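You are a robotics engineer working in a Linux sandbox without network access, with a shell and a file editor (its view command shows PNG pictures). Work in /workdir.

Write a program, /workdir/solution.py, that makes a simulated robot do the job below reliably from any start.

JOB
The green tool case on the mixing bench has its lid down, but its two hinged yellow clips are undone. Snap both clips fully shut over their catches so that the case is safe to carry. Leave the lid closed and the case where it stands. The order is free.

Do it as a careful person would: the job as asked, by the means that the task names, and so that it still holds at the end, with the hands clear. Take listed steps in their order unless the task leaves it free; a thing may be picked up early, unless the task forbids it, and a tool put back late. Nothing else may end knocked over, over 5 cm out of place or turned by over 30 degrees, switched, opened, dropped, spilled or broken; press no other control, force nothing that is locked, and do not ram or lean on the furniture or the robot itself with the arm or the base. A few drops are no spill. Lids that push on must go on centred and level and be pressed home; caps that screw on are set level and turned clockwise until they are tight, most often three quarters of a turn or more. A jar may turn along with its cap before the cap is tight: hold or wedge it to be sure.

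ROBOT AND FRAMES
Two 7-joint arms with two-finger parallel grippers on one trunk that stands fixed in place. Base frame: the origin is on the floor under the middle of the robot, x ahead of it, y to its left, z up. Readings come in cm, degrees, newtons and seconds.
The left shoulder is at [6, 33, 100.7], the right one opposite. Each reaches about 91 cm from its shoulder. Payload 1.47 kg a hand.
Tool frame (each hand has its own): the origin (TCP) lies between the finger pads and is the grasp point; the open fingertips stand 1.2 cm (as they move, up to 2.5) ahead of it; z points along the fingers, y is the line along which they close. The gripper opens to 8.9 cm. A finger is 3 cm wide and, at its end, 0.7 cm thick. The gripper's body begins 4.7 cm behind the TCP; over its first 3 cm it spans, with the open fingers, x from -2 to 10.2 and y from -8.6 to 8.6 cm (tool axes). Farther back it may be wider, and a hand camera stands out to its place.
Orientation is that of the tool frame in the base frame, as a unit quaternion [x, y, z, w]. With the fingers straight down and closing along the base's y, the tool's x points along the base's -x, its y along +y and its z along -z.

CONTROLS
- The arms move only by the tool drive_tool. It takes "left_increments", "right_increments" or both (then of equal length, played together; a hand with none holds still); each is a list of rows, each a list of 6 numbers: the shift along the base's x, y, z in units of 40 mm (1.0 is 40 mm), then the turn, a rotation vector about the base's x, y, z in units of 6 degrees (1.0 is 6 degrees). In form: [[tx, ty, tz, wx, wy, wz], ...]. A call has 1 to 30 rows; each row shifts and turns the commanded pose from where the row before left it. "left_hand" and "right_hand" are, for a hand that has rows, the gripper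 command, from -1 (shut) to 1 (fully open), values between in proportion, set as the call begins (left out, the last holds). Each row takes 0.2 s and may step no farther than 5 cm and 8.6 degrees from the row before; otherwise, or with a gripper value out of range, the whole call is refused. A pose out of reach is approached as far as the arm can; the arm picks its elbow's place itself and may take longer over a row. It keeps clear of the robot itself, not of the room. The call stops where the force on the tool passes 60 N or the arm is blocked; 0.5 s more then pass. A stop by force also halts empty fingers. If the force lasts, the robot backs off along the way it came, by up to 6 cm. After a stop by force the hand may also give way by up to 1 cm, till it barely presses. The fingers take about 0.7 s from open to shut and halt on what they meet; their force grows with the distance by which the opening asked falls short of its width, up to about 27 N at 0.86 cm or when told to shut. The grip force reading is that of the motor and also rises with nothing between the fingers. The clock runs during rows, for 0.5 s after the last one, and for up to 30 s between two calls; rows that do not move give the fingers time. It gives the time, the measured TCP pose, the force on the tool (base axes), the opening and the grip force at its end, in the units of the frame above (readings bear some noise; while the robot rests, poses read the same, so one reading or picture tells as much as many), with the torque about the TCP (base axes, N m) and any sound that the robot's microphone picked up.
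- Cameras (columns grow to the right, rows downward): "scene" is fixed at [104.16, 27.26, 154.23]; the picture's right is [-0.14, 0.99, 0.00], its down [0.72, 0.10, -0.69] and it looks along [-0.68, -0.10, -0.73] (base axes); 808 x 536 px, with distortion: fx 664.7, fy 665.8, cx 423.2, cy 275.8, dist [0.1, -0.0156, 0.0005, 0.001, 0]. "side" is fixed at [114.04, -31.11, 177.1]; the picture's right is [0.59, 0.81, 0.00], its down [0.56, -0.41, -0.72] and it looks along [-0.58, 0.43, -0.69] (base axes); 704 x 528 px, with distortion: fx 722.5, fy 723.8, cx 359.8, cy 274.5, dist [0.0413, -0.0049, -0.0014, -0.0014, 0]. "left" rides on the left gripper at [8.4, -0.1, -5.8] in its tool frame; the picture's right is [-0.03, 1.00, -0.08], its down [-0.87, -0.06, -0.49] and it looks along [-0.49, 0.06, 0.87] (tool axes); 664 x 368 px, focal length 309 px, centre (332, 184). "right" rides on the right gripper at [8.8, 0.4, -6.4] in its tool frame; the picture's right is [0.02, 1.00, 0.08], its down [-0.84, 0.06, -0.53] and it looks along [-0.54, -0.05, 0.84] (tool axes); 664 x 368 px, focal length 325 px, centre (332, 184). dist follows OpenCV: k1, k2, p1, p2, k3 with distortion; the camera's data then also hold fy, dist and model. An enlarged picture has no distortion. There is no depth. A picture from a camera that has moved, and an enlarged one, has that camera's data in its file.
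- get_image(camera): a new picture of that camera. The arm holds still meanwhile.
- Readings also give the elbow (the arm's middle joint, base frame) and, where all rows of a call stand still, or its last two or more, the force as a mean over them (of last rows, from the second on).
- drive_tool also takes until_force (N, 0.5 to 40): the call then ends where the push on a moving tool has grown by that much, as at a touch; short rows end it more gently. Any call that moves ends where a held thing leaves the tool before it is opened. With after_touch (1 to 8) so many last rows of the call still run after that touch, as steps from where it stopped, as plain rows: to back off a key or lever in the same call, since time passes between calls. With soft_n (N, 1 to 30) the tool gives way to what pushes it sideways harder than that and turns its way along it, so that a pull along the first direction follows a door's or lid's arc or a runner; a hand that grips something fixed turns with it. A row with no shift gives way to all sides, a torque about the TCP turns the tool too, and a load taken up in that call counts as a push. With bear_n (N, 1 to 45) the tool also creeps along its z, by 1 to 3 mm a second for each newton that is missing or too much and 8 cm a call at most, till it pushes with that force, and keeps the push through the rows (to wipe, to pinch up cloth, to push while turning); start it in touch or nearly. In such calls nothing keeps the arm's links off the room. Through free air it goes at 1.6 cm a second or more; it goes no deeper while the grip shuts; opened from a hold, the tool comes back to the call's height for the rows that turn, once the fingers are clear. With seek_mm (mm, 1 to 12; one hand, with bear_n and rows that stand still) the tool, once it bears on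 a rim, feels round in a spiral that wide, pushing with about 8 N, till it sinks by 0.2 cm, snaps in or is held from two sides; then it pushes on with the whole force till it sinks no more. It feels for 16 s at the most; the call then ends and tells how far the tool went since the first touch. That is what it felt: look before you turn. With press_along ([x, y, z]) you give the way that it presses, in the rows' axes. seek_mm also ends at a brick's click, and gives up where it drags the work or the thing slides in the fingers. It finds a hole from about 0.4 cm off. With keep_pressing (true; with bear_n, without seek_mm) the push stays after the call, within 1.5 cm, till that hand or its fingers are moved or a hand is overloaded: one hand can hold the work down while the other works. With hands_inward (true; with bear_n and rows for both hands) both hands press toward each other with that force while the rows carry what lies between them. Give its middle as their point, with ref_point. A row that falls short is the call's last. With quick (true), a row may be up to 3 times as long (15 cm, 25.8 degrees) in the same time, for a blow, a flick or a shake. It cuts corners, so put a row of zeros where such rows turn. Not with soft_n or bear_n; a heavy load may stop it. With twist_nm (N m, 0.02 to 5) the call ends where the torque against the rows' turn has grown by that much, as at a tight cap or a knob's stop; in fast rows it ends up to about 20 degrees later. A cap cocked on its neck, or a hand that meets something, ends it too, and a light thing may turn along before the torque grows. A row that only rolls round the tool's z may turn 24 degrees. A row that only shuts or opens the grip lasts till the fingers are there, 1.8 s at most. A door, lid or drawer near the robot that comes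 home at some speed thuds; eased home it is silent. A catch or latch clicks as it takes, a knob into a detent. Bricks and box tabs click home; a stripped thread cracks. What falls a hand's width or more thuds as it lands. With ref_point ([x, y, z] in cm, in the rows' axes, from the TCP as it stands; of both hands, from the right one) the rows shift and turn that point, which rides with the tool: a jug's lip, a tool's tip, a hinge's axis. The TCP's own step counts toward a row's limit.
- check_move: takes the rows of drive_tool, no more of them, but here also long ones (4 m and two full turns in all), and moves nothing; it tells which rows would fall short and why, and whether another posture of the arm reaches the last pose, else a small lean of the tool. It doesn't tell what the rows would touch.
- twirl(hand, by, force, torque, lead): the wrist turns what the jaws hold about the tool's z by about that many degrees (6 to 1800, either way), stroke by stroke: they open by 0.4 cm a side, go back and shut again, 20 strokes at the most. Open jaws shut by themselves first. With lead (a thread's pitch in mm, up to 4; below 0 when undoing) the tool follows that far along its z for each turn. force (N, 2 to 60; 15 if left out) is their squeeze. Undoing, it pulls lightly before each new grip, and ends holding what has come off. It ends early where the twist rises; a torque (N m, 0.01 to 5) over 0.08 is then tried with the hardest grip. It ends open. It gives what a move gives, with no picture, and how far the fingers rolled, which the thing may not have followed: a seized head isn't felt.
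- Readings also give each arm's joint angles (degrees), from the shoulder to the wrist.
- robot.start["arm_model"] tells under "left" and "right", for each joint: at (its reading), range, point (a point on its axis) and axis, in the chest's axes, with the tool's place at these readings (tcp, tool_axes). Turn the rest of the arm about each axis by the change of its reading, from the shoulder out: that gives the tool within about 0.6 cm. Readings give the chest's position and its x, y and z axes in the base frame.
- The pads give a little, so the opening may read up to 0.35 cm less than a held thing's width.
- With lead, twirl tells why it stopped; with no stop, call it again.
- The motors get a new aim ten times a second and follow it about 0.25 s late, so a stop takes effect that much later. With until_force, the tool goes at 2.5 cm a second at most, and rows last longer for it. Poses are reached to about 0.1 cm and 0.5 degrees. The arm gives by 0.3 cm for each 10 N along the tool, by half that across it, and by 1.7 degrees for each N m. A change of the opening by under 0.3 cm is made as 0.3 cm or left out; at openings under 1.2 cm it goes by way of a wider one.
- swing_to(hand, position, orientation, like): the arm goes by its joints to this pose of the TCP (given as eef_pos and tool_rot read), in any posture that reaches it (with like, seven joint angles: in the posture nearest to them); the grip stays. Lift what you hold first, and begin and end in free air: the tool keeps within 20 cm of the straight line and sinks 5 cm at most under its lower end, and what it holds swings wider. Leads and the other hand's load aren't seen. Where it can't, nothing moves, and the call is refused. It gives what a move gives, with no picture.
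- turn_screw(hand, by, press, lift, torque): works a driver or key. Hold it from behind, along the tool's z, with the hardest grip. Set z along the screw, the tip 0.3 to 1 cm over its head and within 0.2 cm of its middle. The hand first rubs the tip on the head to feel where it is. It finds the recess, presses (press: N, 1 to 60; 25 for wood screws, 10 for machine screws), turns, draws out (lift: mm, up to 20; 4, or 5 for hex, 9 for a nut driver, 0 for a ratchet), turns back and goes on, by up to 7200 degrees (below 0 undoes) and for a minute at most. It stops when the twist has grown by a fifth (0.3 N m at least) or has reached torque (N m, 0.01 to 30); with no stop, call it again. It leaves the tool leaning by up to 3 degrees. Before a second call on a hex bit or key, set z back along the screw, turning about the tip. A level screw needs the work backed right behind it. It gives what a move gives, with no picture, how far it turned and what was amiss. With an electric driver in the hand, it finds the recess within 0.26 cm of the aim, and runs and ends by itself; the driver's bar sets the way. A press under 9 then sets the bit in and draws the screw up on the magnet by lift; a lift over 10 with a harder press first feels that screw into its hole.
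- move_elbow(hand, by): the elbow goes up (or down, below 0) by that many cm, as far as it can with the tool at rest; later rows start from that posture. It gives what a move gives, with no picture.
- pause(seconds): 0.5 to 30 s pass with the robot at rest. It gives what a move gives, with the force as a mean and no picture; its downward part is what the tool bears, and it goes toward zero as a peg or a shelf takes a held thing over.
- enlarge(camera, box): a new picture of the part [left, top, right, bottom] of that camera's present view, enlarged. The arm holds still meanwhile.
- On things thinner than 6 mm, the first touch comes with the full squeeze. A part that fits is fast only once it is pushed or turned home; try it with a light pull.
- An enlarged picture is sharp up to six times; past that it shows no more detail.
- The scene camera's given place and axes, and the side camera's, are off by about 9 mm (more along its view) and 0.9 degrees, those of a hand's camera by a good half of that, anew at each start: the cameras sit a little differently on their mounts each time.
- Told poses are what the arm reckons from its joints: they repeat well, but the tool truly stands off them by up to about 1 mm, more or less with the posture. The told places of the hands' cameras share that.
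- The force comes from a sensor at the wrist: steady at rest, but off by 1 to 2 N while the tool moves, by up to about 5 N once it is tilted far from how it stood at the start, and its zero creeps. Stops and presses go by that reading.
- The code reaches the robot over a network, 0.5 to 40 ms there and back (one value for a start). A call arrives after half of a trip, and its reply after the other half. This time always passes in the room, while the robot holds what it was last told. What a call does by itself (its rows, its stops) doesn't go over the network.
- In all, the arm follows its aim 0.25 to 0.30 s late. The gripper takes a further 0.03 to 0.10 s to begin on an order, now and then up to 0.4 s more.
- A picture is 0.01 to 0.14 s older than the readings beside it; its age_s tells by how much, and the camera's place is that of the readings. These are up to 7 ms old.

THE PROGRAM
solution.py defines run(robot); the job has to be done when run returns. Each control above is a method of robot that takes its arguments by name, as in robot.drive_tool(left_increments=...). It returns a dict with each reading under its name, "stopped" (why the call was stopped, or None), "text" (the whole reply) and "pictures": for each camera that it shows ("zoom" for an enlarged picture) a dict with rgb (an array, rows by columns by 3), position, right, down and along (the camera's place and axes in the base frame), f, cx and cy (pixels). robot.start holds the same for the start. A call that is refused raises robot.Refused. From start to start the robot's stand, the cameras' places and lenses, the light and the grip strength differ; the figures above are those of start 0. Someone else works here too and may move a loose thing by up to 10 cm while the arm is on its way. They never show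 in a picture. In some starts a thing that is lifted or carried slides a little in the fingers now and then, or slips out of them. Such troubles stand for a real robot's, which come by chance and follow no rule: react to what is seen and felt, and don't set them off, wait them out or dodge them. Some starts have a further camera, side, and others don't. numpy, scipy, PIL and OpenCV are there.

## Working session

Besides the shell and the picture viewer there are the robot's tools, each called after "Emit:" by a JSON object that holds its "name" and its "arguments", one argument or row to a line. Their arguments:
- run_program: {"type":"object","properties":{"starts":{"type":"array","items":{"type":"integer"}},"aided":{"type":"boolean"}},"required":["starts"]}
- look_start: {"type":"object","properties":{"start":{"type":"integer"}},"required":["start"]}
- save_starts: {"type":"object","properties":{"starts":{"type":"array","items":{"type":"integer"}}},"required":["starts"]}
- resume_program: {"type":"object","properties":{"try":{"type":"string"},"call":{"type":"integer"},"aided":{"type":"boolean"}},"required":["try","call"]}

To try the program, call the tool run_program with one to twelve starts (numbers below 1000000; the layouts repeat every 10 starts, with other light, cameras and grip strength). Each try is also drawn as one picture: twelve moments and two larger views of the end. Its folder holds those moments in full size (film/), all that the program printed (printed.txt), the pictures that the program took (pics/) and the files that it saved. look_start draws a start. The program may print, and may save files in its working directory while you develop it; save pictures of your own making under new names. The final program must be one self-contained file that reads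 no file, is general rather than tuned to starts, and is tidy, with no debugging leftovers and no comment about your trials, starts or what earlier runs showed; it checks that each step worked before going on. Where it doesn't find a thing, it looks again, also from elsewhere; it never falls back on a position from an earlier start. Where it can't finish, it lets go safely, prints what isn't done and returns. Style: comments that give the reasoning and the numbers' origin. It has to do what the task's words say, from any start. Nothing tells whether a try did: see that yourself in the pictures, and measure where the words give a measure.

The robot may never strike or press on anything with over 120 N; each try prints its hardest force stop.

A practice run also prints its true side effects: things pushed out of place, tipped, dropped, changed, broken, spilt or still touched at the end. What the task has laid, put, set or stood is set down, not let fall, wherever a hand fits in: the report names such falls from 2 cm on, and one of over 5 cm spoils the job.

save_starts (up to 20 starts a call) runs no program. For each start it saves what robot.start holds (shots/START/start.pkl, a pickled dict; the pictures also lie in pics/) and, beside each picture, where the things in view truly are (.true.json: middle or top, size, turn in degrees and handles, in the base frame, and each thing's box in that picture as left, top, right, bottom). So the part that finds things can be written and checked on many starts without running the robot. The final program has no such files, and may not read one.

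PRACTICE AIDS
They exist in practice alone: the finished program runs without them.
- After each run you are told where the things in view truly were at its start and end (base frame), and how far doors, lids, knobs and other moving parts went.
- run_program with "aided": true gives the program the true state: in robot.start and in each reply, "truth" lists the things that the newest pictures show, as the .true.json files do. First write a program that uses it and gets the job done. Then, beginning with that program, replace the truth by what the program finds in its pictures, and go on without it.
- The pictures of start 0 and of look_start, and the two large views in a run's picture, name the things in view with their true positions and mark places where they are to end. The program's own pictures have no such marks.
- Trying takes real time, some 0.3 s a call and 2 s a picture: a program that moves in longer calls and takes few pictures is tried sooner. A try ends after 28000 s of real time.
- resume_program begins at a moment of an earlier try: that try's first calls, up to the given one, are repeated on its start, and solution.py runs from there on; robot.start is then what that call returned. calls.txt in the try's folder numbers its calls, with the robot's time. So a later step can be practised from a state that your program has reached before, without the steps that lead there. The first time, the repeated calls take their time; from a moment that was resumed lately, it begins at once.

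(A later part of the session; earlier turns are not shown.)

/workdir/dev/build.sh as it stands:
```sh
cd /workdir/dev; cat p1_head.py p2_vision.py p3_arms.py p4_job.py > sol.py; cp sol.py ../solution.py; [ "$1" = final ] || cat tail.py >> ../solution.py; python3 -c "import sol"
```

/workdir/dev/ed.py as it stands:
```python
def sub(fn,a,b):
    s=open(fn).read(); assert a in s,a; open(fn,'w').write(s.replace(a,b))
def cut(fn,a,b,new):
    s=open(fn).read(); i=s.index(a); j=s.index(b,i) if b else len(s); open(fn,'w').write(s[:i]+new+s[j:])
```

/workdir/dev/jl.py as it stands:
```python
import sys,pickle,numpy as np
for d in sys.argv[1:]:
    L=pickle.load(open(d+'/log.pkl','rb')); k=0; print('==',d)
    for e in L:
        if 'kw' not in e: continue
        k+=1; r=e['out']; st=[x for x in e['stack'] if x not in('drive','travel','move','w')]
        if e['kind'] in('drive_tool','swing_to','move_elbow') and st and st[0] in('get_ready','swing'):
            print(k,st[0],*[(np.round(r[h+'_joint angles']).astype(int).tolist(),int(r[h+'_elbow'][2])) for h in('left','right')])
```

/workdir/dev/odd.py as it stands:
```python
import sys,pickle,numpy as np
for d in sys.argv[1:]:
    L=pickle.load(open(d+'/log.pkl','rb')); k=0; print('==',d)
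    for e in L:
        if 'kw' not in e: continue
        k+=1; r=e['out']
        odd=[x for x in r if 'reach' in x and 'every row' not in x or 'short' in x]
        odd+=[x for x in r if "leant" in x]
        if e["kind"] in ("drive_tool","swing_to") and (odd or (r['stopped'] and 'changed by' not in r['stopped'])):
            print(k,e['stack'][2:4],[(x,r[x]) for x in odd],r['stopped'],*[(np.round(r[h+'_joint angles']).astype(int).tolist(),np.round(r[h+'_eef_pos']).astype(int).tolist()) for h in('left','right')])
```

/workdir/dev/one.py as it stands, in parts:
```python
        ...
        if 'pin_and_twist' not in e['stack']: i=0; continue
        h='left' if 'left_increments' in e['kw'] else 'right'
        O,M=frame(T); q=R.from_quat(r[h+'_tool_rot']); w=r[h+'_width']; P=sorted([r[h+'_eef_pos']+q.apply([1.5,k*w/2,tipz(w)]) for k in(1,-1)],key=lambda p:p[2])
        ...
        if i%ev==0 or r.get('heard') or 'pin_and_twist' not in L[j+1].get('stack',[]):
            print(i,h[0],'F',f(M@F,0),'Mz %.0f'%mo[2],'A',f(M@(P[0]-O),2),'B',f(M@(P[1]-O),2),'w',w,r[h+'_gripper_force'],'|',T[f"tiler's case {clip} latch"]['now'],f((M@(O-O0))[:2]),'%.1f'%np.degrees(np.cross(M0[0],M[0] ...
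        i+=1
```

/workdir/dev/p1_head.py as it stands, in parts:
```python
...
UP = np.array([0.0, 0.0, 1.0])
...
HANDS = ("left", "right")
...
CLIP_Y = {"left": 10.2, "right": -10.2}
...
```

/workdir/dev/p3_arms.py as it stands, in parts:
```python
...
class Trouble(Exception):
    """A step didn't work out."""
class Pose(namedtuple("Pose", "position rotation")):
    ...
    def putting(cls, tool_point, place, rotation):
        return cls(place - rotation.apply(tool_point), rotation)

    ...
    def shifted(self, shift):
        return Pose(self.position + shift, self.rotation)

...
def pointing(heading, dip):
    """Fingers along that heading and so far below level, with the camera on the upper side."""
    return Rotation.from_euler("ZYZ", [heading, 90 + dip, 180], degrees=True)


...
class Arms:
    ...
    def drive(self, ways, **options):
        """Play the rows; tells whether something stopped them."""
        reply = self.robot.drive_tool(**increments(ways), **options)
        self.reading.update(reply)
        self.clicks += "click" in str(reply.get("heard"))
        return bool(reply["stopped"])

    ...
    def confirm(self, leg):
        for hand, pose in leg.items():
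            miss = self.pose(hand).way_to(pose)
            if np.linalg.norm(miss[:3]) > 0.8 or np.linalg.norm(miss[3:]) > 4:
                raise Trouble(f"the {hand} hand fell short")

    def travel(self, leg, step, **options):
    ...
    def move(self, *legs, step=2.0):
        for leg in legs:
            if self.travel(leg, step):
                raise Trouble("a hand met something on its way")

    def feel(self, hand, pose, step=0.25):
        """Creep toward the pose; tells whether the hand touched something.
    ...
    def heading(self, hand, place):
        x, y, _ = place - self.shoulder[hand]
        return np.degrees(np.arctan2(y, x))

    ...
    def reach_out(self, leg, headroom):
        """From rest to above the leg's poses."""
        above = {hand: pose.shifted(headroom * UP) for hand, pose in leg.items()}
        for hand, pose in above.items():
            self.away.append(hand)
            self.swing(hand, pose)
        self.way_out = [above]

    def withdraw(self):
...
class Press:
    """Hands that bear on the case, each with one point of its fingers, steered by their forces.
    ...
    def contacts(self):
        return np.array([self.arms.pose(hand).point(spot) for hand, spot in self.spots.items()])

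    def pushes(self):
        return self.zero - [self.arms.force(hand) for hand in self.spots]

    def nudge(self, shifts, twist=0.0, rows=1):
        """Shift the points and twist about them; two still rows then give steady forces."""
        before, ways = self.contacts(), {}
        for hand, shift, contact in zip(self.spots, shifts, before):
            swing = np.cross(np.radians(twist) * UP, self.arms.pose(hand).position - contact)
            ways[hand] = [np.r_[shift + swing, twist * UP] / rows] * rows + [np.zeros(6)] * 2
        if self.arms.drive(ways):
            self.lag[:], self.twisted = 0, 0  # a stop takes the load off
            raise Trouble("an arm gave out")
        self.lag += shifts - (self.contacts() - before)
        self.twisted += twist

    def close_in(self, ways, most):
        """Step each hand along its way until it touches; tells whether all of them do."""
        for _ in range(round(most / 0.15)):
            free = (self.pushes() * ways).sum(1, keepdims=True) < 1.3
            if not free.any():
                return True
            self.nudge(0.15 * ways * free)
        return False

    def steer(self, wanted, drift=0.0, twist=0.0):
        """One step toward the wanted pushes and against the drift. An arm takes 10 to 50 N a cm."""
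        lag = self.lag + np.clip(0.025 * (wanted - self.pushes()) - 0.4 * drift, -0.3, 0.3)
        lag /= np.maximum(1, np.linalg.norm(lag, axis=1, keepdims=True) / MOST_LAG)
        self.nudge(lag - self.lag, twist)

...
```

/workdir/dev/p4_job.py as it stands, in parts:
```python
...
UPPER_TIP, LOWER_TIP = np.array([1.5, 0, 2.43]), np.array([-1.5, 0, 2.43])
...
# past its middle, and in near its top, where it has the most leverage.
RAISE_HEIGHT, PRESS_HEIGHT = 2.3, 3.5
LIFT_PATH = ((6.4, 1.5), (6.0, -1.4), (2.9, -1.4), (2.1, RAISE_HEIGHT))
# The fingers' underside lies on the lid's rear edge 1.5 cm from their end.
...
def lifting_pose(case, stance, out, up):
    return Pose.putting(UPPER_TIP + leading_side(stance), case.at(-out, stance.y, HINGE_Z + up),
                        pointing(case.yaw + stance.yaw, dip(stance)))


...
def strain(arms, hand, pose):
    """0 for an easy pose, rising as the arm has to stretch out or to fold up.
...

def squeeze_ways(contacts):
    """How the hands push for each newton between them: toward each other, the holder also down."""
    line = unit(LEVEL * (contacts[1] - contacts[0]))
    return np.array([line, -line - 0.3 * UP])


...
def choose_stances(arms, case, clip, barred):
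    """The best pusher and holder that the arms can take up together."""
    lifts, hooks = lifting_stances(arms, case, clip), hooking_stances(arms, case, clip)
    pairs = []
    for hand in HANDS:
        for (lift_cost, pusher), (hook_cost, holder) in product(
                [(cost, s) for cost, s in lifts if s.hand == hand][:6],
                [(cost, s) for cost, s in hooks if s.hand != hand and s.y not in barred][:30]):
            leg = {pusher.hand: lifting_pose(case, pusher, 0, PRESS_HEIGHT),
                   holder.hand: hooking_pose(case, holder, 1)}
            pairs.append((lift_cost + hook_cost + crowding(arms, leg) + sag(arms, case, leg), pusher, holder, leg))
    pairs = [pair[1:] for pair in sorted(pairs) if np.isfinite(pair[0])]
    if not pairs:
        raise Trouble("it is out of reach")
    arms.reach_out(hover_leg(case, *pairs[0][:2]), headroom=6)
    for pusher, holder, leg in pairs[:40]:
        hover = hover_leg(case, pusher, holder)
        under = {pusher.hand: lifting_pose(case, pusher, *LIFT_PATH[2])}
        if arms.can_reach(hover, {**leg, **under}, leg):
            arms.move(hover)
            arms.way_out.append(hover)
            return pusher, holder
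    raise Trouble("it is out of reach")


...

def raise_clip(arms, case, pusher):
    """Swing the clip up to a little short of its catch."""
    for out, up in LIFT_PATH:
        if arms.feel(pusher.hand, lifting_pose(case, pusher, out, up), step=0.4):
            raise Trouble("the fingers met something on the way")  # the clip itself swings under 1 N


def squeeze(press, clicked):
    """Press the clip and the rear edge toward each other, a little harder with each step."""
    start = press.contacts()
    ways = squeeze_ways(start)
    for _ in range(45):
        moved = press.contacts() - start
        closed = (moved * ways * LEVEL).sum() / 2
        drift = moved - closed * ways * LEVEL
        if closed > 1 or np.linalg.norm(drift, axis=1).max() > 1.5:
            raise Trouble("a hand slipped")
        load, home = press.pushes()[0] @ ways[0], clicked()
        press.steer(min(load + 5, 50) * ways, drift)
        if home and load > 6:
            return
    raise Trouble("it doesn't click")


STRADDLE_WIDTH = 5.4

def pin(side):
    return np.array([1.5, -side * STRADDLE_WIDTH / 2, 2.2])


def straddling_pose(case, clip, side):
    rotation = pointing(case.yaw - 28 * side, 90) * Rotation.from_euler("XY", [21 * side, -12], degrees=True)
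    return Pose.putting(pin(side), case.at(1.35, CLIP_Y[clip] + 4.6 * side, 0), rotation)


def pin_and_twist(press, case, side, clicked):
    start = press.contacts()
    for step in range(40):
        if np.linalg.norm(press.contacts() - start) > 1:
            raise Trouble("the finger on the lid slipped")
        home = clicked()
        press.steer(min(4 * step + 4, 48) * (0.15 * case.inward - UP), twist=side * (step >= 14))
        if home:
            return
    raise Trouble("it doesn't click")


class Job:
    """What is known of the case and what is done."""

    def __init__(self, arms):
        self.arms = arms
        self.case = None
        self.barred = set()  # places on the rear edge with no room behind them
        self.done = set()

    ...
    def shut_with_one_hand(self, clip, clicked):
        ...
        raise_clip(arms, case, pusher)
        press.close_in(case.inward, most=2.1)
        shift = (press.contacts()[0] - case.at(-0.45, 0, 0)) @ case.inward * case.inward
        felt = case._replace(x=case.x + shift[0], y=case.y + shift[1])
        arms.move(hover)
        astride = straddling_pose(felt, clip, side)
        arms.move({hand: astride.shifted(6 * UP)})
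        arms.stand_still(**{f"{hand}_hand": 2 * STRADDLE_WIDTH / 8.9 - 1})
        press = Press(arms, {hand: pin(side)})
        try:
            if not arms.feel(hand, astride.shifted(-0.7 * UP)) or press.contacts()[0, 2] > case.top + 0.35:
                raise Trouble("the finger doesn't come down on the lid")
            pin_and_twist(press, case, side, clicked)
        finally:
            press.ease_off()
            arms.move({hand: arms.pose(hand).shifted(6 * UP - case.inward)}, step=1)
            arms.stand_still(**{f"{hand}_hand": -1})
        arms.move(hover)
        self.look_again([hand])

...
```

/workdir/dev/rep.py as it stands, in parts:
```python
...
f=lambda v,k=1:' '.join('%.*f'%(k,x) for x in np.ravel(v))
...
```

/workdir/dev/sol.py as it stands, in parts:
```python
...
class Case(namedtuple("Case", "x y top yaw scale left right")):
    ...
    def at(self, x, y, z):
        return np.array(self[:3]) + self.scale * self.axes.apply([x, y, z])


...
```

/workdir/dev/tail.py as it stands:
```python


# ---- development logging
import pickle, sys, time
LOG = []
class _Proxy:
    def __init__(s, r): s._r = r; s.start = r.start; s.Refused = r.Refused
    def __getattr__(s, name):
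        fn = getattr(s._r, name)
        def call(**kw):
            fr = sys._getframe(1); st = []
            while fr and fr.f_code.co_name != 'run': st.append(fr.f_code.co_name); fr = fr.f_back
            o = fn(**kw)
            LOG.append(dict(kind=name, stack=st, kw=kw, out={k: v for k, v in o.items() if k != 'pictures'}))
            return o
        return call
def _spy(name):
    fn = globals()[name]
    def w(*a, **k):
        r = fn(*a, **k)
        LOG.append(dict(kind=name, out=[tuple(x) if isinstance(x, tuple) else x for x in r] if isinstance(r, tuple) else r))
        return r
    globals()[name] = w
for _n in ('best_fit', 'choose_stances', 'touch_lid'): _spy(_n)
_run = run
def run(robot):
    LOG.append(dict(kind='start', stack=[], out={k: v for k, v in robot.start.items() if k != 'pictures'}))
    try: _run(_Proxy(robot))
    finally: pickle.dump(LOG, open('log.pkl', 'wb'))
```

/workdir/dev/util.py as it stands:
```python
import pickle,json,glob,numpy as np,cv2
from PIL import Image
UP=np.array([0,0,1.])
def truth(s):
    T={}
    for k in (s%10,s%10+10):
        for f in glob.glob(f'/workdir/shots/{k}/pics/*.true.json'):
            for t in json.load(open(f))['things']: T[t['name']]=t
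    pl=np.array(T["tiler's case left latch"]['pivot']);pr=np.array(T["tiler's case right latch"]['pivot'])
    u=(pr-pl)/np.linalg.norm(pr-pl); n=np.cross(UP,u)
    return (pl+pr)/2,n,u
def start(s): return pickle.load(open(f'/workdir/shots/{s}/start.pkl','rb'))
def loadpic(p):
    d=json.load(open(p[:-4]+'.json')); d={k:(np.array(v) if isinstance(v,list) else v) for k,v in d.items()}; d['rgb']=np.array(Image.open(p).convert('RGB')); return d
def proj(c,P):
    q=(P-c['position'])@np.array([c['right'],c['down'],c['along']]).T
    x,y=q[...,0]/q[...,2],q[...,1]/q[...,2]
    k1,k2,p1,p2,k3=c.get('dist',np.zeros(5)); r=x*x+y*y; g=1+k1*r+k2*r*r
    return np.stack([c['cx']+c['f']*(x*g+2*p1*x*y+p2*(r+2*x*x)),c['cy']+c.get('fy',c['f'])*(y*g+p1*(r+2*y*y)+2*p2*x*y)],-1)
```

```bash
cd /workdir/dev; python3 one.py 3 ../runs/017_start*; python3 rep.py stop ../runs/017_start2 | tail -7;  python3 jl.py ../runs/017_start[24]; python3 odd.py ../runs/017_start2 | cut -c1-250
```

```text
== ../runs/017_start2
0 r F -1 1 3 Mz 1 A -0.75 9.81 -1.95 B 1.68 5.34 0.00 w 5.44 0.7 | 6.7 0.0 0.0 0.0  
3 r F -2 0 10 Mz -3 A -0.78 9.91 -2.04 B 1.66 5.40 -0.01 w 5.51 3.3 | 6.7 0.0 0.0 0.0  
6 r F -5 -1 22 Mz -5 A -0.82 10.06 -2.26 B 1.66 5.42 -0.05 w 5.71 7.3 | 6.7 0.0 0.0 0.0  
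9 r F -8 -3 34 Mz 1 A -0.81 10.10 -2.43 B 1.73 5.28 -0.05 w 5.95 12.3 | 6.7 0.0 0.0 0.0  
12 r F -6 -6 43 Mz 10 A -0.69 9.90 -2.56 B 1.89 4.87 -0.04 w 6.19 18.0 | 6.7 0.0 0.0 0.2  
14 r F -3 -12 40 Mz 39 A -0.77 9.98 -2.95 B 2.23 4.03 -0.11 w 7.24 20.8 | 6.4 0.0 0.0 0.2  
== ../runs/017_start4
0 l F 0 0 2 Mz -6 A -1.00 9.91 -2.02 B 1.46 5.52 -0.06 w 5.4 0.4 | 6.7 0.0 0.0 0.0  
3 l F -3 1 9 Mz -1 A -0.91 9.80 -2.12 B 1.55 5.36 -0.07 w 5.47 2.5 | 6.7 0.0 0.0 0.0  
6 l F -3 -1 17 Mz -4 A -0.77 9.55 -2.26 B 1.71 4.99 -0.06 w 5.64 6.6 | 6.7 0.0 0.0 0.0  
9 l F -8 3 30 Mz 26 A -0.63 9.30 -2.25 B 1.76 4.88 -0.07 w 5.47 15.7 | 6.0 0.0 -0.0 0.3  
12 l F -4 -6 35 Mz 41 A -0.66 9.22 -2.66 B 2.03 4.29 -0.13 w 6.16 16.3 | 6.0 0.0 -0.0 0.3  
0 r F -0 -0 2 Mz -3 A -1.03 -10.25 -2.08 B 1.24 -5.71 -0.11 w 5.45 1.1 | 6.7 0.0 0.0 0.0  
3 r F -4 0 9 Mz -6 A -1.02 -10.19 -2.17 B 1.27 -5.60 -0.12 w 5.52 2.6 | 6.7 0.0 -0.0 0.3  
6 r F -3 2 18 Mz -4 A -0.87 -9.93 -2.30 B 1.43 -5.20 -0.13 w 5.68 6.4 | 6.7 0.1 -0.0 0.0  
9 r F -7 4 28 Mz -18 A -0.74 -9.62 -2.38 B 1.55 -4.86 -0.14 w 5.73 13.8 | 6.4 0.1 -0.0 0.3  
11 r F -4 6 33 Mz -41 A -0.77 -9.46 -2.69 B 1.75 -4.33 -0.29 w 6.2 17.3 | 6.1 0.3 -0.1 0.5  
== ../runs/017_start8
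0 l F -1 0 3 Mz 5 A -1.09 9.92 -1.95 B 1.39 5.48 -0.00 w 5.44 0.7 | 6.7 0.0 0.0 0.0  
3 l F -3 -0 10 Mz 7 A -1.03 9.81 -2.07 B 1.48 5.29 -0.01 w 5.56 1.7 | 6.7 0.0 0.0 0.0  
6 l F -4 -2 19 Mz 10 A -0.90 9.63 -2.24 B 1.65 4.93 0.01 w 5.8 6.4 | 6.7 0.0 0.0 0.0  
9 l F -7 -0 31 Mz 22 A -0.72 9.24 -2.37 B 1.80 4.62 -0.04 w 5.76 17.9 | 6.0 0.0 0.0 0.0  
12 l F -8 -2 41 Mz 48 A -0.73 9.21 -2.49 B 1.88 4.43 -0.07 w 5.96 18.6 | 5.8 0.0 0.0 0.0  
0 r F -1 -1 2 Mz -1 A -1.14 -10.20 -1.98 B 1.40 -5.79 -0.05 w 5.44 0.2 | 6.7 0.0 0.0 0.0  
3 r F -4 0 9 Mz -0 A -1.11 -10.14 -2.10 B 1.48 -5.66 -0.05 w 5.56 2.5 | 6.7 0.0 0.0 0.0  
6 r F -6 3 19 Mz -5 A -1.00 -10.00 -2.30 B 1.62 -5.33 -0.07 w 5.8 7.2 | 6.7 0.0 0.0 0.0  
9 r F -6 7 28 Mz -21 A -0.68 -9.41 -2.51 B 1.95 -4.61 -0.16 w 5.96 17.2 | 6.2 0.0 0.0 0.0  
11 touch_li L F 0 -0 -0 @ -25.3 93.1 22.5 R F 0 0 0 @ 9.3 0.1 0.4 | 80.0 80.0  d): the force on the tool changed 
12 touch_li L F 0 -0 -1 @ -25.3 93.1 22.5 R F 0 0 0 @ 9.3 0.2 0.4 | 80.0 80.0  ): the force on the tool changed b
38 shut_wit L F 1 -0 -0 @ -25.3 93.1 22.5 R F -0 0 1 @ 0.5 7.5 -1.2 | 6.7 80.0  d): the force on the tool changed 
39 shut_wit L F 0 0 -1 @ -25.3 93.1 22.5 R F 0 -0 2 @ 0.5 7.5 -1.2 | 6.7 80.0  ): the force on the tool changed b
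56 shut_wit L F 0 -0 -0 @ -25.2 93.1 22.5 R F 0 0 0 @ 0.2 6.7 0.1 | 0.0 80.0 click ): the held thing left the tool; t
67 raise_cl L F 0 -0 -0 @ -25.2 93.1 22.5 R F 1 -1 -1 @ -3.3 -9.0 -5.3 | 0.0 47.8  ): the force on the tool changed b
68 raise_cl L F 0 -1 -1 @ -25.2 93.1 22.5 R F 1 -0 -0 @ -3.2 -8.9 -5.1 | 0.0 31.4  ): the force on the tool changed b
== ../runs/017_start2
2 get_ready ([41, -4, 13, 94, 1, 90, -63], 130) ([-63, -30, 26, 114, 12, 93, 141], 128)
3 get_ready ([54, 2, 2, 104, 176, 5, -177], 129) ([-63, -30, 26, 114, 12, 93, 141], 128)
4 swing ([59, 9, -66, 126, -15, -31, 20], 129) ([-63, -30, 26, 114, 12, 93, 141], 128)
5 get_ready ([59, 9, -66, 126, -15, -31, 20], 129) ([-46, -27, 15, 114, 6, 92, 77], 129)
6 get_ready ([59, 9, -66, 126, -15, -31, 20], 129) ([-137, -26, 90, 121, -39, -38, 58], 126)
7 swing ([59, 9, -66, 126, -15, -31, 20], 129) ([-14, 4, 15, 126, 2, -31, -2], 129)
8 swing ([59, 9, -66, 126, -15, -31, 20], 129) ([-40, -23, -2, 97, -1, 98, 1], 129)
14 swing ([59, 9, -66, 126, -15, -31, 20], 129) ([60, 9, -67, 125, -16, -31, 21], 129)
15 swing ([59, 9, -66, 126, -15, -31, 20], 129) ([-44, -76, 59, 142, 2, 83, 76], 110)
59 swing ([59, 9, -66, 126, -15, -31, 19], 129) ([-21, 4, 22, 126, 4, -30, -5], 129)
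60 swing ([59, 9, -66, 126, -15, -31, 19], 129) ([-47, -70, -58, 143, 4, 82, -83], 113)
71 swing ([59, 9, -66, 126, -15, -31, 19], 129) ([0, 4, 0, 126, 0, -30, -1], 129)
== ../runs/017_start4
2 get_ready ([46, -25, -12, 115, -5, 89, -75], 129) ([64, -28, -24, 109, -11, 98, -139], 128)
3 get_ready ([143, -29, -90, 120, 41, -40, -61], 126) ([64, -28, -24, 109, -12, 98, -139], 128)
4 swing ([-6, 4, 7, 126, 1, -30, -1], 129) ([64, -28, -24, 109, -11, 98, -139], 128)
5 get_ready ([-6, 4, 7, 126, 1, -30, -1], 129) ([48, -26, -13, 109, -6, 96, -75], 129)
6 get_ready ([-6, 4, 7, 126, 1, -30, -1], 129) ([140, -25, -91, 122, 38, -38, -55], 127)
7 swing ([-6, 4, 7, 126, 1, -30, -1], 129) ([-6, 4, 7, 126, 2, -30, -2], 129)
8 swing ([-6, 4, 7, 126, 1, -30, -1], 129) ([26, -21, 1, 115, 1, 48, -1], 130)
14 swing ([-6, 4, 7, 126, 1, -30, -1], 129) ([60, 9, -67, 125, -16, -30, 20], 129)
15 swing ([-14, -20, 59, 115, -22, 60, 74], 129) ([59, 9, -66, 126, -16, -31, 20], 129)
55 swing ([-51, 6, 56, 126, 10, -30, -13], 129) ([59, 9, -66, 126, -16, -31, 20], 129)
56 swing ([-51, 6, 56, 126, 10, -30, -13], 129) ([-13, -30, 28, 135, 29, 34, -23], 128)
95 swing ([-51, 6, 56, 126, 10, -30, -13], 129) ([60, 9, -67, 125, -16, -31, 21], 129)
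== ../runs/017_start2
56 ['move', 'shut_with_one_hand'] [] stopped in row 3 (right hand): the held thing left the tool; the commanded pose is now the measured one ([59, 9, -66, 126, -15, -31, 19], [70, 33, 117]) ([-40, -32, 24, 143, -9, 77, 1], [31, -46, 98])
```

```bash
cd /workdir/dev; python3 - <<'E'
from ed import *
sub('p4_job.py','STRADDLE_WIDTH = 5.4','STRADDLE_WIDTH = 8.9')
sub('p4_job.py','STRADDLE_WIDTH / 2, 2.2]','STRADDLE_WIDTH / 2, 1.2]')
sub('p4_job.py','''case.yaw - 28 * side, 90) * Rotation.from_euler("XY", [21 * side, -12]''','''case.yaw - 16 * side, 90) * Rotation.from_euler("XY", [13 * side, -12]''')
sub('p4_job.py','case.at(1.35, CLIP_Y[clip] + 4.6 * side, 0)','case.at(1.35, CLIP_Y[clip] + 8.4 * side, 0)')
cut('p4_job.py','def raise_clip','def squeeze','''def raise_clip(arms, case, pusher):
    """Swing the clip up to a little short of its catch."""
    if any(arms.feel(pusher.hand, lifting_pose(case, pusher, *spot), step=0.4) for spot in WAY_DOWN):
        raise Trouble("something is in the way in front of it")
    arms.move(*({pusher.hand: lifting_pose(case, pusher, *spot)} for spot in (UNDER, RAISED)), step=0.4)


''')
sub('p4_job.py','''RAISE_HEIGHT, PRESS_HEIGHT = 2.3, 3.5
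LIFT_PATH = ((6.4, 1.5), (6.0, -1.4), (2.9, -1.4), (2.1, RAISE_HEIGHT))''','''WAY_DOWN, UNDER, RAISED, PRESS_HEIGHT = ((6.4, 1.5), (6.0, -1.4)), (2.9, -1.4), (2.1, 2.3), 3.5''')
sub('p4_job.py','LIFT_PATH[2]','UNDER')
sub('p4_job.py','RAISE_HEIGHT','RAISED[1]')
E
sh build.sh
```

```text
(no output)
```

Emit:
{"name": "run_program", "arguments": {
  "starts": [4,8],
  "aided": true
}}

```text
start 4: the program ran to its end; ended at 202 s after 103 calls; force stops 0; side effects: none; picture: runs/018_start4/film.png
truly, at the start (base frame, cm): tiler's case left latch middle [51.3, 4.8, 91.7], turned to 80.0 degrees (shut 0.0, open 80.0); tiler's case right latch middle [58.1, -14.5, 91.7], turned to 80.0 degrees (shut 0.0, open 80.0); mixing scale tare button middle [45.8, 32.6, 88.5], slid to -0.0 (shut 0.0, open 0.2); mixing scale middle [53.5, 39.4, 87.5], turned -81.0 degrees; tiler's case lid middle [68.0, -0.2, 96.1], turned to -0.0 degrees (shut 0.0, open 105.0); tiler's case middle [68.2, -0.1, 90.0], turned -71.0 degrees
truly, at the end (base frame, cm): tiler's case left latch middle [53.6, 5.5, 93.2], turned to 6.7 degrees (shut 0.0, open 80.0); tiler's case right latch middle [60.2, -13.8, 93.2], turned to 6.7 degrees (shut 0.0, open 80.0); mixing scale middle [53.5, 39.4, 87.5], turned -81.0 degrees; primer pot middle [86.3, 17.7, 91.6], turned -51.0 degrees; plaster pot middle [93.5, 33.8, 91.1], turned 38.0 degrees; mixing scale tare button middle [45.8, 32.6, 88.5], slid to -0.0 (shut 0.0, open 0.2); tiler's case lid middle [68.8, -0.1, 96.1], turned to -0.0 degrees (shut 0.0, open 105.0); orange sponge middle [97.5, -19.9, 88.6]; tiler's case middle [69.0, 0.0, 90.0], turned -71.0 degrees; kettle lid middle [94.6, -63.9, 98.1],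 turned to -0.0 degrees (shut 0.0, open 82.0); paint pot middle [96.9, -8.7, 92.1], turned 45.0 degrees
truly, parts that move: tiler's case left latch turns from 0 (shut) to 80 (open) degrees: 80 at the start, 5.2 to 80 on the way, 6.7 at the end; tiler's case right latch turns from 0 (shut) to 80 (open) degrees: 80 at the start, 6.5 to 80 on the way, 6.7 at the end; mixing scale tare button slides from 0 (shut) to 2 (open) mm: -0 at the start, -0 to -0 on the way, -0 at the end; tiler's case lid turns from 0 (shut) to 105 (open) degrees: -0 at the start, -0 to -0 on the way, -0 at the end; kettle lid turns from 0 (shut) to 82 (open) degrees: -0 at the start, -0 to -0 on the way, -0 at the end
The left clip: the finger on the lid slipped.
The right clip: the finger on the lid slipped.

start 8: the program ran to its end; ended at 213 s after 112 calls; force stops 0; side effects: none; picture: runs/018_start8/film.png
truly, at the start (base frame, cm): tiler's case left latch middle [48.8, 1.1, 91.1], turned to 80.0 degrees (shut 0.0, open 80.0); tiler's case right latch middle [53.8, -18.7, 91.1], turned to 80.0 degrees (shut 0.0, open 80.0); mixing scale tare button middle [47.7, 32.6, 87.9], slid to -0.0 (shut 0.0, open 0.2); tiler's case lid middle [65.1, -5.4, 95.4], turned to -0.0 degrees (shut 0.0, open 105.0); mixing scale middle [57.5, 35.7, 86.8], turned -105.0 degrees; tiler's case middle [65.3, -5.3, 89.3], turned -76.0 degrees
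truly, at the end (base frame, cm): tiler's case left latch middle [50.6, 1.5, 92.5], turned to 0.0 degrees (shut 0.0, open 80.0); tiler's case right latch middle [55.6, -18.3, 92.5], turned to 0.0 degrees (shut 0.0, open 80.0); mixing scale middle [57.5, 35.7, 86.8], turned -105.0 degrees; tiler's case lid middle [65.1, -5.4, 95.4], turned to -0.0 degrees (shut 0.0, open 105.0); mixing scale tare button middle [47.7, 32.6, 87.9], slid to -0.0 (shut 0.0, open 0.2); orange sponge middle [92.4, -25.9, 88.0]; tiler's case middle [65.3, -5.3, 89.3], turned -76.0 degrees; paint pot middle [92.8, -9.6, 91.5], turned -41.0 degrees; primer pot middle [91.6, 6.9, 91.0], turned 15.0 degrees; kettle lid middle [86.3, -69.6, 97.4], turned to -0.0 degrees (shut 0.0, open 82.0)
truly, parts that move: tiler's case left latch turns from 0 (shut) to 80 (open) degrees: 80 at the start, -0 to 80 on the way, 0 at the end; tiler's case right latch turns from 0 (shut) to 80 (open) degrees: 80 at the start, -0 to 80 on the way, 0 at the end; mixing scale tare button slides from 0 (shut) to 2 (open) mm: -0 at the start, -0 to -0 on the way, -0 at the end; tiler's case lid turns from 0 (shut) to 105 (open) degrees: -0 at the start, -0 to -0 on the way, -0 at the end; kettle lid turns from 0 (shut) to 82 (open) degrees: -0 at the start, -0 to -0 on the way, -0 at the end
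The right clip: an arm gave out.
```

```bash
cd /workdir/dev; python3 one.py 3 ../runs/018_start*
```

```text
== ../runs/018_start4
0 l F -1 -1 2 Mz -2 A -1.09 9.73 -2.11 B 1.47 1.48 -0.06 w 8.88 1.2 | 6.7 0.0 0.0 0.0  
3 l F -2 -0 7 Mz -2 A -1.02 9.57 -2.23 B 1.54 1.31 -0.05 w 8.92 1.6 | 6.7 0.0 0.0 0.0  
6 l F -3 -2 17 Mz 0 A -0.89 9.14 -2.54 B 1.63 0.83 -0.16 w 9.0 2.8 | 6.7 0.0 0.0 0.0  
9 l F -7 1 28 Mz 26 A -0.82 8.86 -2.69 B 1.69 0.63 -0.21 w 8.96 1.8 | 6.4 0.0 0.0 0.0  
12 l F -9 2 40 Mz 50 A -0.75 8.74 -2.79 B 1.73 0.52 -0.22 w 8.96 1.3 | 6.1 0.0 0.0 0.0  
15 l F -8 -0 43 Mz 103 A -0.73 8.69 -2.83 B 1.74 0.49 -0.20 w 8.96 1.2 | 5.5 0.1 0.1 -0.5  
16 l F -6 -2 40 Mz 126 A -0.69 8.74 -2.82 B 1.73 0.52 -0.23 w 8.96 0.9 | 5.2 0.3 0.1 -0.9  
0 r F -1 -0 2 Mz -3 A -1.13 -10.23 -2.18 B 1.05 -1.87 -0.12 w 8.88 0.3 | 6.7 0.0 0.0 0.0  
3 r F -3 1 8 Mz -2 A -1.06 -10.11 -2.30 B 1.06 -1.72 -0.14 w 8.92 0.5 | 6.7 0.0 0.0 0.0  
6 r F -5 1 17 Mz -6 A -0.96 -9.67 -2.53 B 1.12 -1.22 -0.22 w 9.0 2.0 | 6.7 0.1 -0.1 0.2  
9 r F -7 2 26 Mz -15 A -0.87 -9.34 -2.69 B 1.17 -0.95 -0.28 w 8.96 0.4 | 6.7 0.2 -0.1 0.2  
12 r F -8 1 38 Mz -32 A -0.82 -9.12 -2.82 B 1.24 -0.80 -0.33 w 8.92 0.1 | 6.5 0.4 -0.2 0.4  
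== ../runs/018_start8
0 l F -2 0 3 Mz 7 A -1.18 9.97 -2.02 B 1.44 1.73 0.00 w 8.88 0.1 | 6.7 0.0 0.0 0.0  
3 l F -2 -1 9 Mz 9 A -1.09 9.81 -2.15 B 1.50 1.51 0.01 w 8.96 0.6 | 6.7 0.0 0.0 0.0  
6 l F -4 -2 18 Mz 11 A -0.94 9.42 -2.42 B 1.58 1.10 -0.08 w 9.0 1.3 | 6.7 0.0 0.0 0.0  
9 l F -7 1 31 Mz 31 A -0.86 9.17 -2.58 B 1.64 0.92 -0.14 w 8.96 0.9 | 6.4 0.0 0.0 0.0  
12 l F -11 3 42 Mz 50 A -0.83 9.11 -2.67 B 1.66 0.85 -0.11 w 9.0 0.1 | 6.2 0.0 0.0 0.0  
15 l F -11 1 43 Mz 132 A -0.76 9.14 -2.71 B 1.66 0.87 -0.11 w 9.0 0.7 | 4.9 0.0 0.0 0.0  
18 l F -9 -1 44 Mz 180 A -0.44 9.17 -2.71 B 1.66 0.81 -0.13 w 9.0 0.3 | 0.5 0.0 0.0 0.0 click 
19 l F -11 -1 44 Mz 219 A -0.44 9.16 -2.70 B 1.64 0.79 -0.12 w 9.0 0.5 | -0.0 0.0 0.0 0.0  
0 r F -1 -1 2 Mz -1 A -1.01 -10.11 -2.05 B 1.46 -1.83 -0.02 w 8.88 1.5 | 6.7 0.0 0.0 0.0  
3 r F -5 1 9 Mz -4 A -0.84 -9.92 -2.23 B 1.53 -1.55 -0.08 w 8.96 1.9 | 6.7 0.0 0.0 0.0  
6 r F -7 1 20 Mz -24 A -0.81 -9.78 -2.36 B 1.57 -1.40 -0.13 w 9.0 3.0 | 6.5 0.0 0.0 0.0  
9 r F -10 1 32 Mz -42 A -0.76 -9.75 -2.43 B 1.61 -1.34 -0.13 w 9.04 3.0 | 6.2 0.0 0.0 0.0  
12 r F -12 1 42 Mz -55 A -0.76 -9.68 -2.54 B 1.60 -1.30 -0.12 w 9.04 3.2 | 6.0 0.0 0.0 0.0  
15 r F -10 2 45 Mz -126 A -0.68 -9.68 -2.59 B 1.59 -1.28 -0.14 w 9.04 3.8 | 5.0 0.0 0.0 0.0  
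18 r F -10 1 45 Mz -172 A -0.35 -9.76 -2.59 B 1.61 -1.24 -0.12 w 9.08 3.7 | 0.1 0.0 0.0 0.0 click 
19 r F -8 2 45 Mz -209 A -0.33 -9.76 -2.59 B 1.61 -1.24 -0.11 w 9.08 3.2 | -0.0 0.0 0.0 0.0  
```

```bash
cd /workdir/dev; python3 - <<'E'
from ed import *
cut('p3_arms.py','    def nudge(self','    def close_in','''    def nudge(self, shifts, twist=0.0, rows=1):
        """Shift the points and twist the first hand about its own; two still rows then steady the forces."""
        before, ways = self.contacts(), {}
        for hand, shift, contact, turn in zip(self.spots, shifts, before, (twist * UP, 0 * UP)):
            swing = np.cross(np.radians(turn), self.arms.pose(hand).position - contact)
            ways[hand] = [np.r_[shift + swing, turn] / rows] * rows + [np.zeros(6)] * 2
        if self.arms.drive(ways):
            self.lag[:], self.twisted = 0, 0  # a stop takes the load off
            raise Trouble("the robot broke off the push")
        self.lag += shifts - (self.contacts() - before)
        self.twisted += twist

''')
sub('p3_arms.py','def steer(self, wanted, drift=0.0, twist=0.0):','def steer(self, shortfall, drift, twist=0.0):')
sub('p3_arms.py','0.025 * (wanted - self.pushes())','0.025 * shortfall')
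sub('p3_arms.py','One step toward the wanted pushes and against the drift.',"One step against the pushes' shortfall and the points' drift.")
sub('p4_job.py','min(load + 5, 50) * ways, drift','min(load + 5, 50) * ways - press.pushes(), drift')
sub('p4_job.py','8.4 * side','7.7 * side')
cut('p4_job.py','def pin_and_twist','class Job','''def steadying_leg(arms, case, clip, hand):
    """That hand's fingertips on the end of the lid far from the clip; empty if it can't reach."""
    spots = [case.at(x, -1.4 * CLIP_Y[clip], 0) for x in (4, 12, 20)]
    pose = min((Pose.putting(LOWER_TIP, spot, pointing(arms.heading(hand, spot), steepness))
                for spot, steepness in product(spots, (65, 50, 35, 25))), key=lambda p: strain(arms, hand, p))
    return {hand: pose} if np.isfinite(strain(arms, hand, pose)) else {}


def pin_and_twist(press, case, side, clicked):
    start = press.contacts()
    axes = case.axes.as_matrix()
    by_force = np.array([[0, 1, 1], [0, 0, 1]])[:len(start)]
    loads = np.array([50, 30])[:len(start)]
    for step in range(45):
        drift = (press.contacts() - start) @ axes * (1 - by_force)
        if np.abs(drift).max() > 1.2:
            raise Trouble("a finger slipped on the lid")
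        shortfall = (-np.outer(np.minimum(4 * step + 4, loads), UP) - press.pushes()) @ axes * by_force
        home = clicked()
        press.steer(shortfall @ axes.T, drift @ axes.T, twist=side * (step >= 16))
        if home:
            return
    raise Trouble("it doesn't click")


''')
sub('p4_job.py','''        press = Press(arms, {hand: pin(side)})
        try:
            if not arms.feel(hand, astride.shifted(-0.7 * UP)) or press.contacts()[0, 2] > case.top + 0.35:
''','''        helper = steadying_leg(arms, case, clip, HANDS[hand == "left"])
        arms.reach_out(helper, headroom=8)
        press = Press(arms, {hand: pin(side), **dict.fromkeys(helper, LOWER_TIP)})
        try:
            touched = all(arms.feel(h, pose.shifted(-0.7 * UP)) for h, pose in {**helper, hand: astride}.items())
            if not touched or press.contacts()[:, 2].max() > case.top + 0.35:
''')
sub('p4_job.py','''arms.move({hand: arms.pose(hand).shifted(6 * UP - case.inward)}, step=1)''','''arms.move({h: arms.pose(h).shifted(6 * UP - case.inward) for h in press.spots}, step=1)''')
sub('p3_arms.py','''        above = {hand: pose.shifted(headroom * UP) for hand, pose in leg.items()}
        for hand, pose in above.items():
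            self.away.append(hand)
            self.swing(hand, pose)
        self.way_out = [above]
''','''        for hand, pose in leg.items():
            self.away.append(hand)
            self.swing(hand, pose.shifted(headroom * UP))
        self.way_out.append({hand: self.pose(hand) for hand in HANDS})
''')
sub('one.py',"h='left' if 'left_increments' in e['kw'] else 'right'","h=list(e['kw'])[0][:-11]; g='left' if h=='right' else 'right'")
sub('one.py',"'w',w,r[h+'_gripper_force']","'H',f(M@r[g+'_wrist_force'],0)")
E
sh build.sh
```

```text
(no output)
```

Emit:
{"name": "run_program", "arguments": {
  "starts": [4,2],
  "aided": true
}}

```text
start 4: the program ran to its end; ended at 214 s after 104 calls; force stops 0; side effects: none; picture: runs/019_start4/film.png
truly, at the start (base frame, cm): tiler's case left latch middle [51.3, 4.8, 91.7], turned to 80.0 degrees (shut 0.0, open 80.0); tiler's case right latch middle [58.1, -14.5, 91.7], turned to 80.0 degrees (shut 0.0, open 80.0); mixing scale tare button middle [45.8, 32.6, 88.5], slid to -0.0 (shut 0.0, open 0.2); mixing scale middle [53.5, 39.4, 87.5], turned -81.0 degrees; tiler's case lid middle [68.0, -0.2, 96.1], turned to -0.0 degrees (shut 0.0, open 105.0); tiler's case middle [68.2, -0.1, 90.0], turned -71.0 degrees
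truly, at the end (base frame, cm): tiler's case left latch middle [53.4, 5.5, 93.2], turned to 0.0 degrees (shut 0.0, open 80.0); tiler's case right latch middle [59.7, -13.9, 93.2], turned to 6.7 degrees (shut 0.0, open 80.0); mixing scale middle [53.5, 39.4, 87.5], turned -81.0 degrees; primer pot middle [86.3, 17.7, 91.6], turned -51.0 degrees; plaster pot middle [93.5, 33.8, 91.1], turned 38.0 degrees; mixing scale tare button middle [45.8, 32.6, 88.5], slid to -0.0 (shut 0.0, open 0.2); tiler's case lid middle [68.4, -0.2, 96.1], turned to -0.0 degrees (shut 0.0, open 105.0); orange sponge middle [97.5, -19.9, 88.6]; tiler's case middle [68.6, -0.1, 90.0], turned -71.0 degrees; kettle lid middle [94.6, -63.9, 98.1], turned to -0.0 degrees (shut 0.0, open 82.0); paint pot middle [96.9, -8.7, 92.1], turned 45.0 degrees
truly, parts that move: tiler's case left latch turns from 0 (shut) to 80 (open) degrees: 80 at the start, -0 to 80 on the way, 0 at the end; tiler's case right latch turns from 0 (shut) to 80 (open) degrees: 80 at the start, 6.6 to 80 on the way, 6.7 at the end; mixing scale tare button slides from 0 (shut) to 2 (open) mm: -0 at the start, -0 to -0 on the way, -0 at the end; tiler's case lid turns from 0 (shut) to 105 (open) degrees: -0 at the start, -0 to -0 on the way, -0 at the end; kettle lid turns from 0 (shut) to 82 (open) degrees: -0 at the start, -0 to -0 on the way, -0 at the end
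The left clip: the robot broke off the push.
The right clip: the finger doesn't come down on the lid.

start 2: the program ran to its end; ended at 263 s after 139 calls; force stops 0; side effects: none; picture: runs/019_start2/film.png
truly, at the start (base frame, cm): tiler's case left latch middle [32.5, -43.2, 90.2], turned to 80.0 degrees (shut 0.0, open 80.0); tiler's case right latch middle [18.4, -58.0, 90.2], turned to 80.0 degrees (shut 0.0, open 80.0); tiler's case lid middle [35.7, -60.3, 94.6], turned to -0.0 degrees (shut 0.0, open 105.0); tiler's case middle [35.9, -60.5, 88.5], turned -134.0 degrees; mixing scale tare button middle [48.1, -36.0, 87.0], slid to -0.0 (shut 0.0, open 0.2); mixing scale middle [57.6, -32.2, 86.0], turned -100.0 degrees; primer pot middle [58.9, -70.1, 90.1], turned -50.0 degrees; paint pot middle [46.6, -78.3, 90.6], turned -46.0 degrees
truly, at the end (base frame, cm): tiler's case left latch middle [34.6, -43.4, 91.7], turned to 0.0 degrees (shut 0.0, open 80.0); tiler's case right latch middle [19.8, -57.6, 90.2], turned to 80.0 degrees (shut 0.0, open 80.0); mixing scale middle [57.6, -32.2, 86.0], turned -100.0 degrees; paddle mixer head middle [104.0, -33.5, 123.2], turned to 60.0 degrees (shut 0.0, open 60.0); plaster pot middle [74.6, -54.6, 89.6], turned -64.0 degrees; mixing scale tare button middle [48.1, -36.0, 87.0], slid to -0.0 (shut 0.0, open 0.2); paddle mixer plug middle [100.3, -54.7, 105.1], turned -142.0 degrees; paddle mixer cord middle [99.9, -47.5, 90.6]
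truly, parts that move: tiler's case left latch turns from 0 (shut) to 80 (open) degrees: 80 at the start, -0 to 80 on the way, 0 at the end; tiler's case right latch turns from 0 (shut) to 80 (open) degrees: 80 at the start, 80 to 80 on the way, 80 at the end; tiler's case lid turns from 0 (shut) to 105 (open) degrees: -0 at the start, -0 to -0 on the way, -0 at the end; mixing scale tare button slides from 0 (shut) to 2 (open) mm: -0 at the start, -0 to -0 on the way, -0 at the end; paddle mixer head turns from 0 (shut) to 60 (open) degrees: 60 at the start, 60 to 60 on the way, 60 at the end
The left clip: the robot broke off the push.
The right clip: the right hand fell short.
```

```bash
cd /workdir/dev; python3 one.py 4 ../runs/019_start*
```

```text
== ../runs/019_start2
0 r F 2 1 2 Mz 1 A -0.79 10.61 -2.03 B 1.63 2.33 -0.00 H 0 -0 -0 | 6.7 0.0 0.0 0.0  
4 r F -4 0 15 Mz 19 A -0.72 10.62 -2.10 B 1.67 2.30 -0.01 H 0 -1 -0 | 6.5 0.0 0.0 0.0  
8 r F -10 0 30 Mz 39 A -0.66 10.61 -2.21 B 1.67 2.30 -0.03 H 1 -0 -0 | 6.0 0.0 0.0 0.2  
12 r F -13 -2 46 Mz 56 A -0.63 10.65 -2.36 B 1.73 2.31 -0.01 H 1 -0 -0 | 5.5 0.1 0.0 -0.2  
16 r F -10 -1 49 Mz 82 A -0.62 10.63 -2.42 B 1.72 2.28 0.00 H 0 -0 -0 | 5.1 0.1 0.0 -0.2  
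20 r F -5 -0 49 Mz 155 A -0.36 10.66 -2.45 B 1.70 2.24 0.01 H 0 -0 -0 | -0.0 0.1 0.1 -0.4 click 
21 r F -5 -3 50 Mz 208 A -0.33 10.64 -2.44 B 1.67 2.20 0.01 H 1 -0 -0 | -0.0 0.2 0.1 -0.2  
0 r F -1 -0 2 Mz -1 A -2.24 -11.00 -2.48 B 0.02 -2.65 -0.51 H 0 -0 2 | 80.0 0.0 0.0 0.0  
4 r F -4 3 15 Mz 0 A -2.14 -10.85 -2.69 B 0.06 -2.49 -0.53 H -1 0 9 | 80.0 0.0 0.0 0.0  
8 r F -7 3 29 Mz -5 A -2.07 -10.48 -2.93 B 0.11 -2.02 -0.58 H -4 2 18 | 80.0 0.0 -0.0 0.2  
12 r F -8 5 45 Mz -8 A -1.96 -10.22 -3.14 B 0.17 -1.83 -0.64 H -2 1 24 | 80.0 0.0 -0.0 0.2  
16 r F -1 7 48 Mz -15 A -1.79 -9.58 -3.24 B 0.22 -1.30 -0.76 H -3 1 26 | 80.0 0.1 -0.1 -0.0  
20 r F 13 14 44 Mz 8 A -1.17 -8.51 -3.51 B 0.23 -0.26 -1.34 H -2 0 26 | 80.0 0.0 -0.1 -0.2  
24 r F 2 12 38 Mz -23 A -0.97 -6.44 -5.18 B -0.12 1.37 -3.26 H -2 -7 25 | 80.0 -0.2 -0.5 -0.0  
28 r F -10 2 46 Mz -81 A -0.75 -5.93 -5.78 B -0.25 1.71 -4.01 H -1 -10 24 | 80.0 0.3 -0.5 1.2  
32 r F -5 1 47 Mz -152 A -0.62 -5.97 -5.82 B -0.30 1.64 -4.18 H 1 -11 23 | 80.0 0.5 -0.5 2.4  
36 r F -7 0 50 Mz -151 A -0.61 -6.13 -5.88 B -0.70 1.47 -4.35 H 4 -12 22 | 80.0 0.8 -0.4 3.4  
40 r F -10 -2 49 Mz -181 A -0.54 -6.32 -5.93 B -1.01 1.39 -4.51 H 4 -10 23 | 80.0 1.1 -0.4 4.4  
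44 r F -7 -0 48 Mz -167 A -0.50 -6.51 -5.91 B -1.32 1.18 -4.55 H 6 -8 24 | 80.0 1.5 -0.4 5.7  
== ../runs/019_start4
0 l F 0 -2 1 Mz 1 A -0.98 10.66 -2.07 B 1.51 2.38 -0.04 H 0 0 2 | 6.7 0.0 0.0 0.0  
4 l F -0 -1 10 Mz -2 A -0.92 10.44 -2.33 B 1.56 2.13 -0.10 H -4 1 12 | 6.7 0.0 0.0 0.0  
8 l F -0 -0 24 Mz 3 A -0.79 9.97 -2.61 B 1.68 1.67 -0.16 H -6 1 23 | 6.6 0.0 0.0 0.0  
12 l F -3 1 40 Mz 32 A -0.77 9.74 -2.86 B 1.71 1.54 -0.22 H -8 1 28 | 6.3 0.0 0.0 0.0  
16 l F -2 1 41 Mz 64 A -0.71 9.71 -2.88 B 1.73 1.52 -0.21 H -8 1 29 | 5.9 0.0 0.0 0.0  
20 l F -3 -1 41 Mz 214 A -0.56 9.70 -2.85 B 1.74 1.45 -0.22 H -5 1 30 | 4.1 0.1 0.0 -0.2  
22 l F -3 0 40 Mz 208 A -0.35 9.73 -2.83 B 1.69 1.41 -0.22 H -1 1 29 | -0.0 0.1 0.0 -0.4 click 
23 l F -2 0 40 Mz 237 A -0.34 9.76 -2.82 B 1.65 1.42 -0.22 H -2 1 30 | -0.0 0.2 0.0 -0.5  
```

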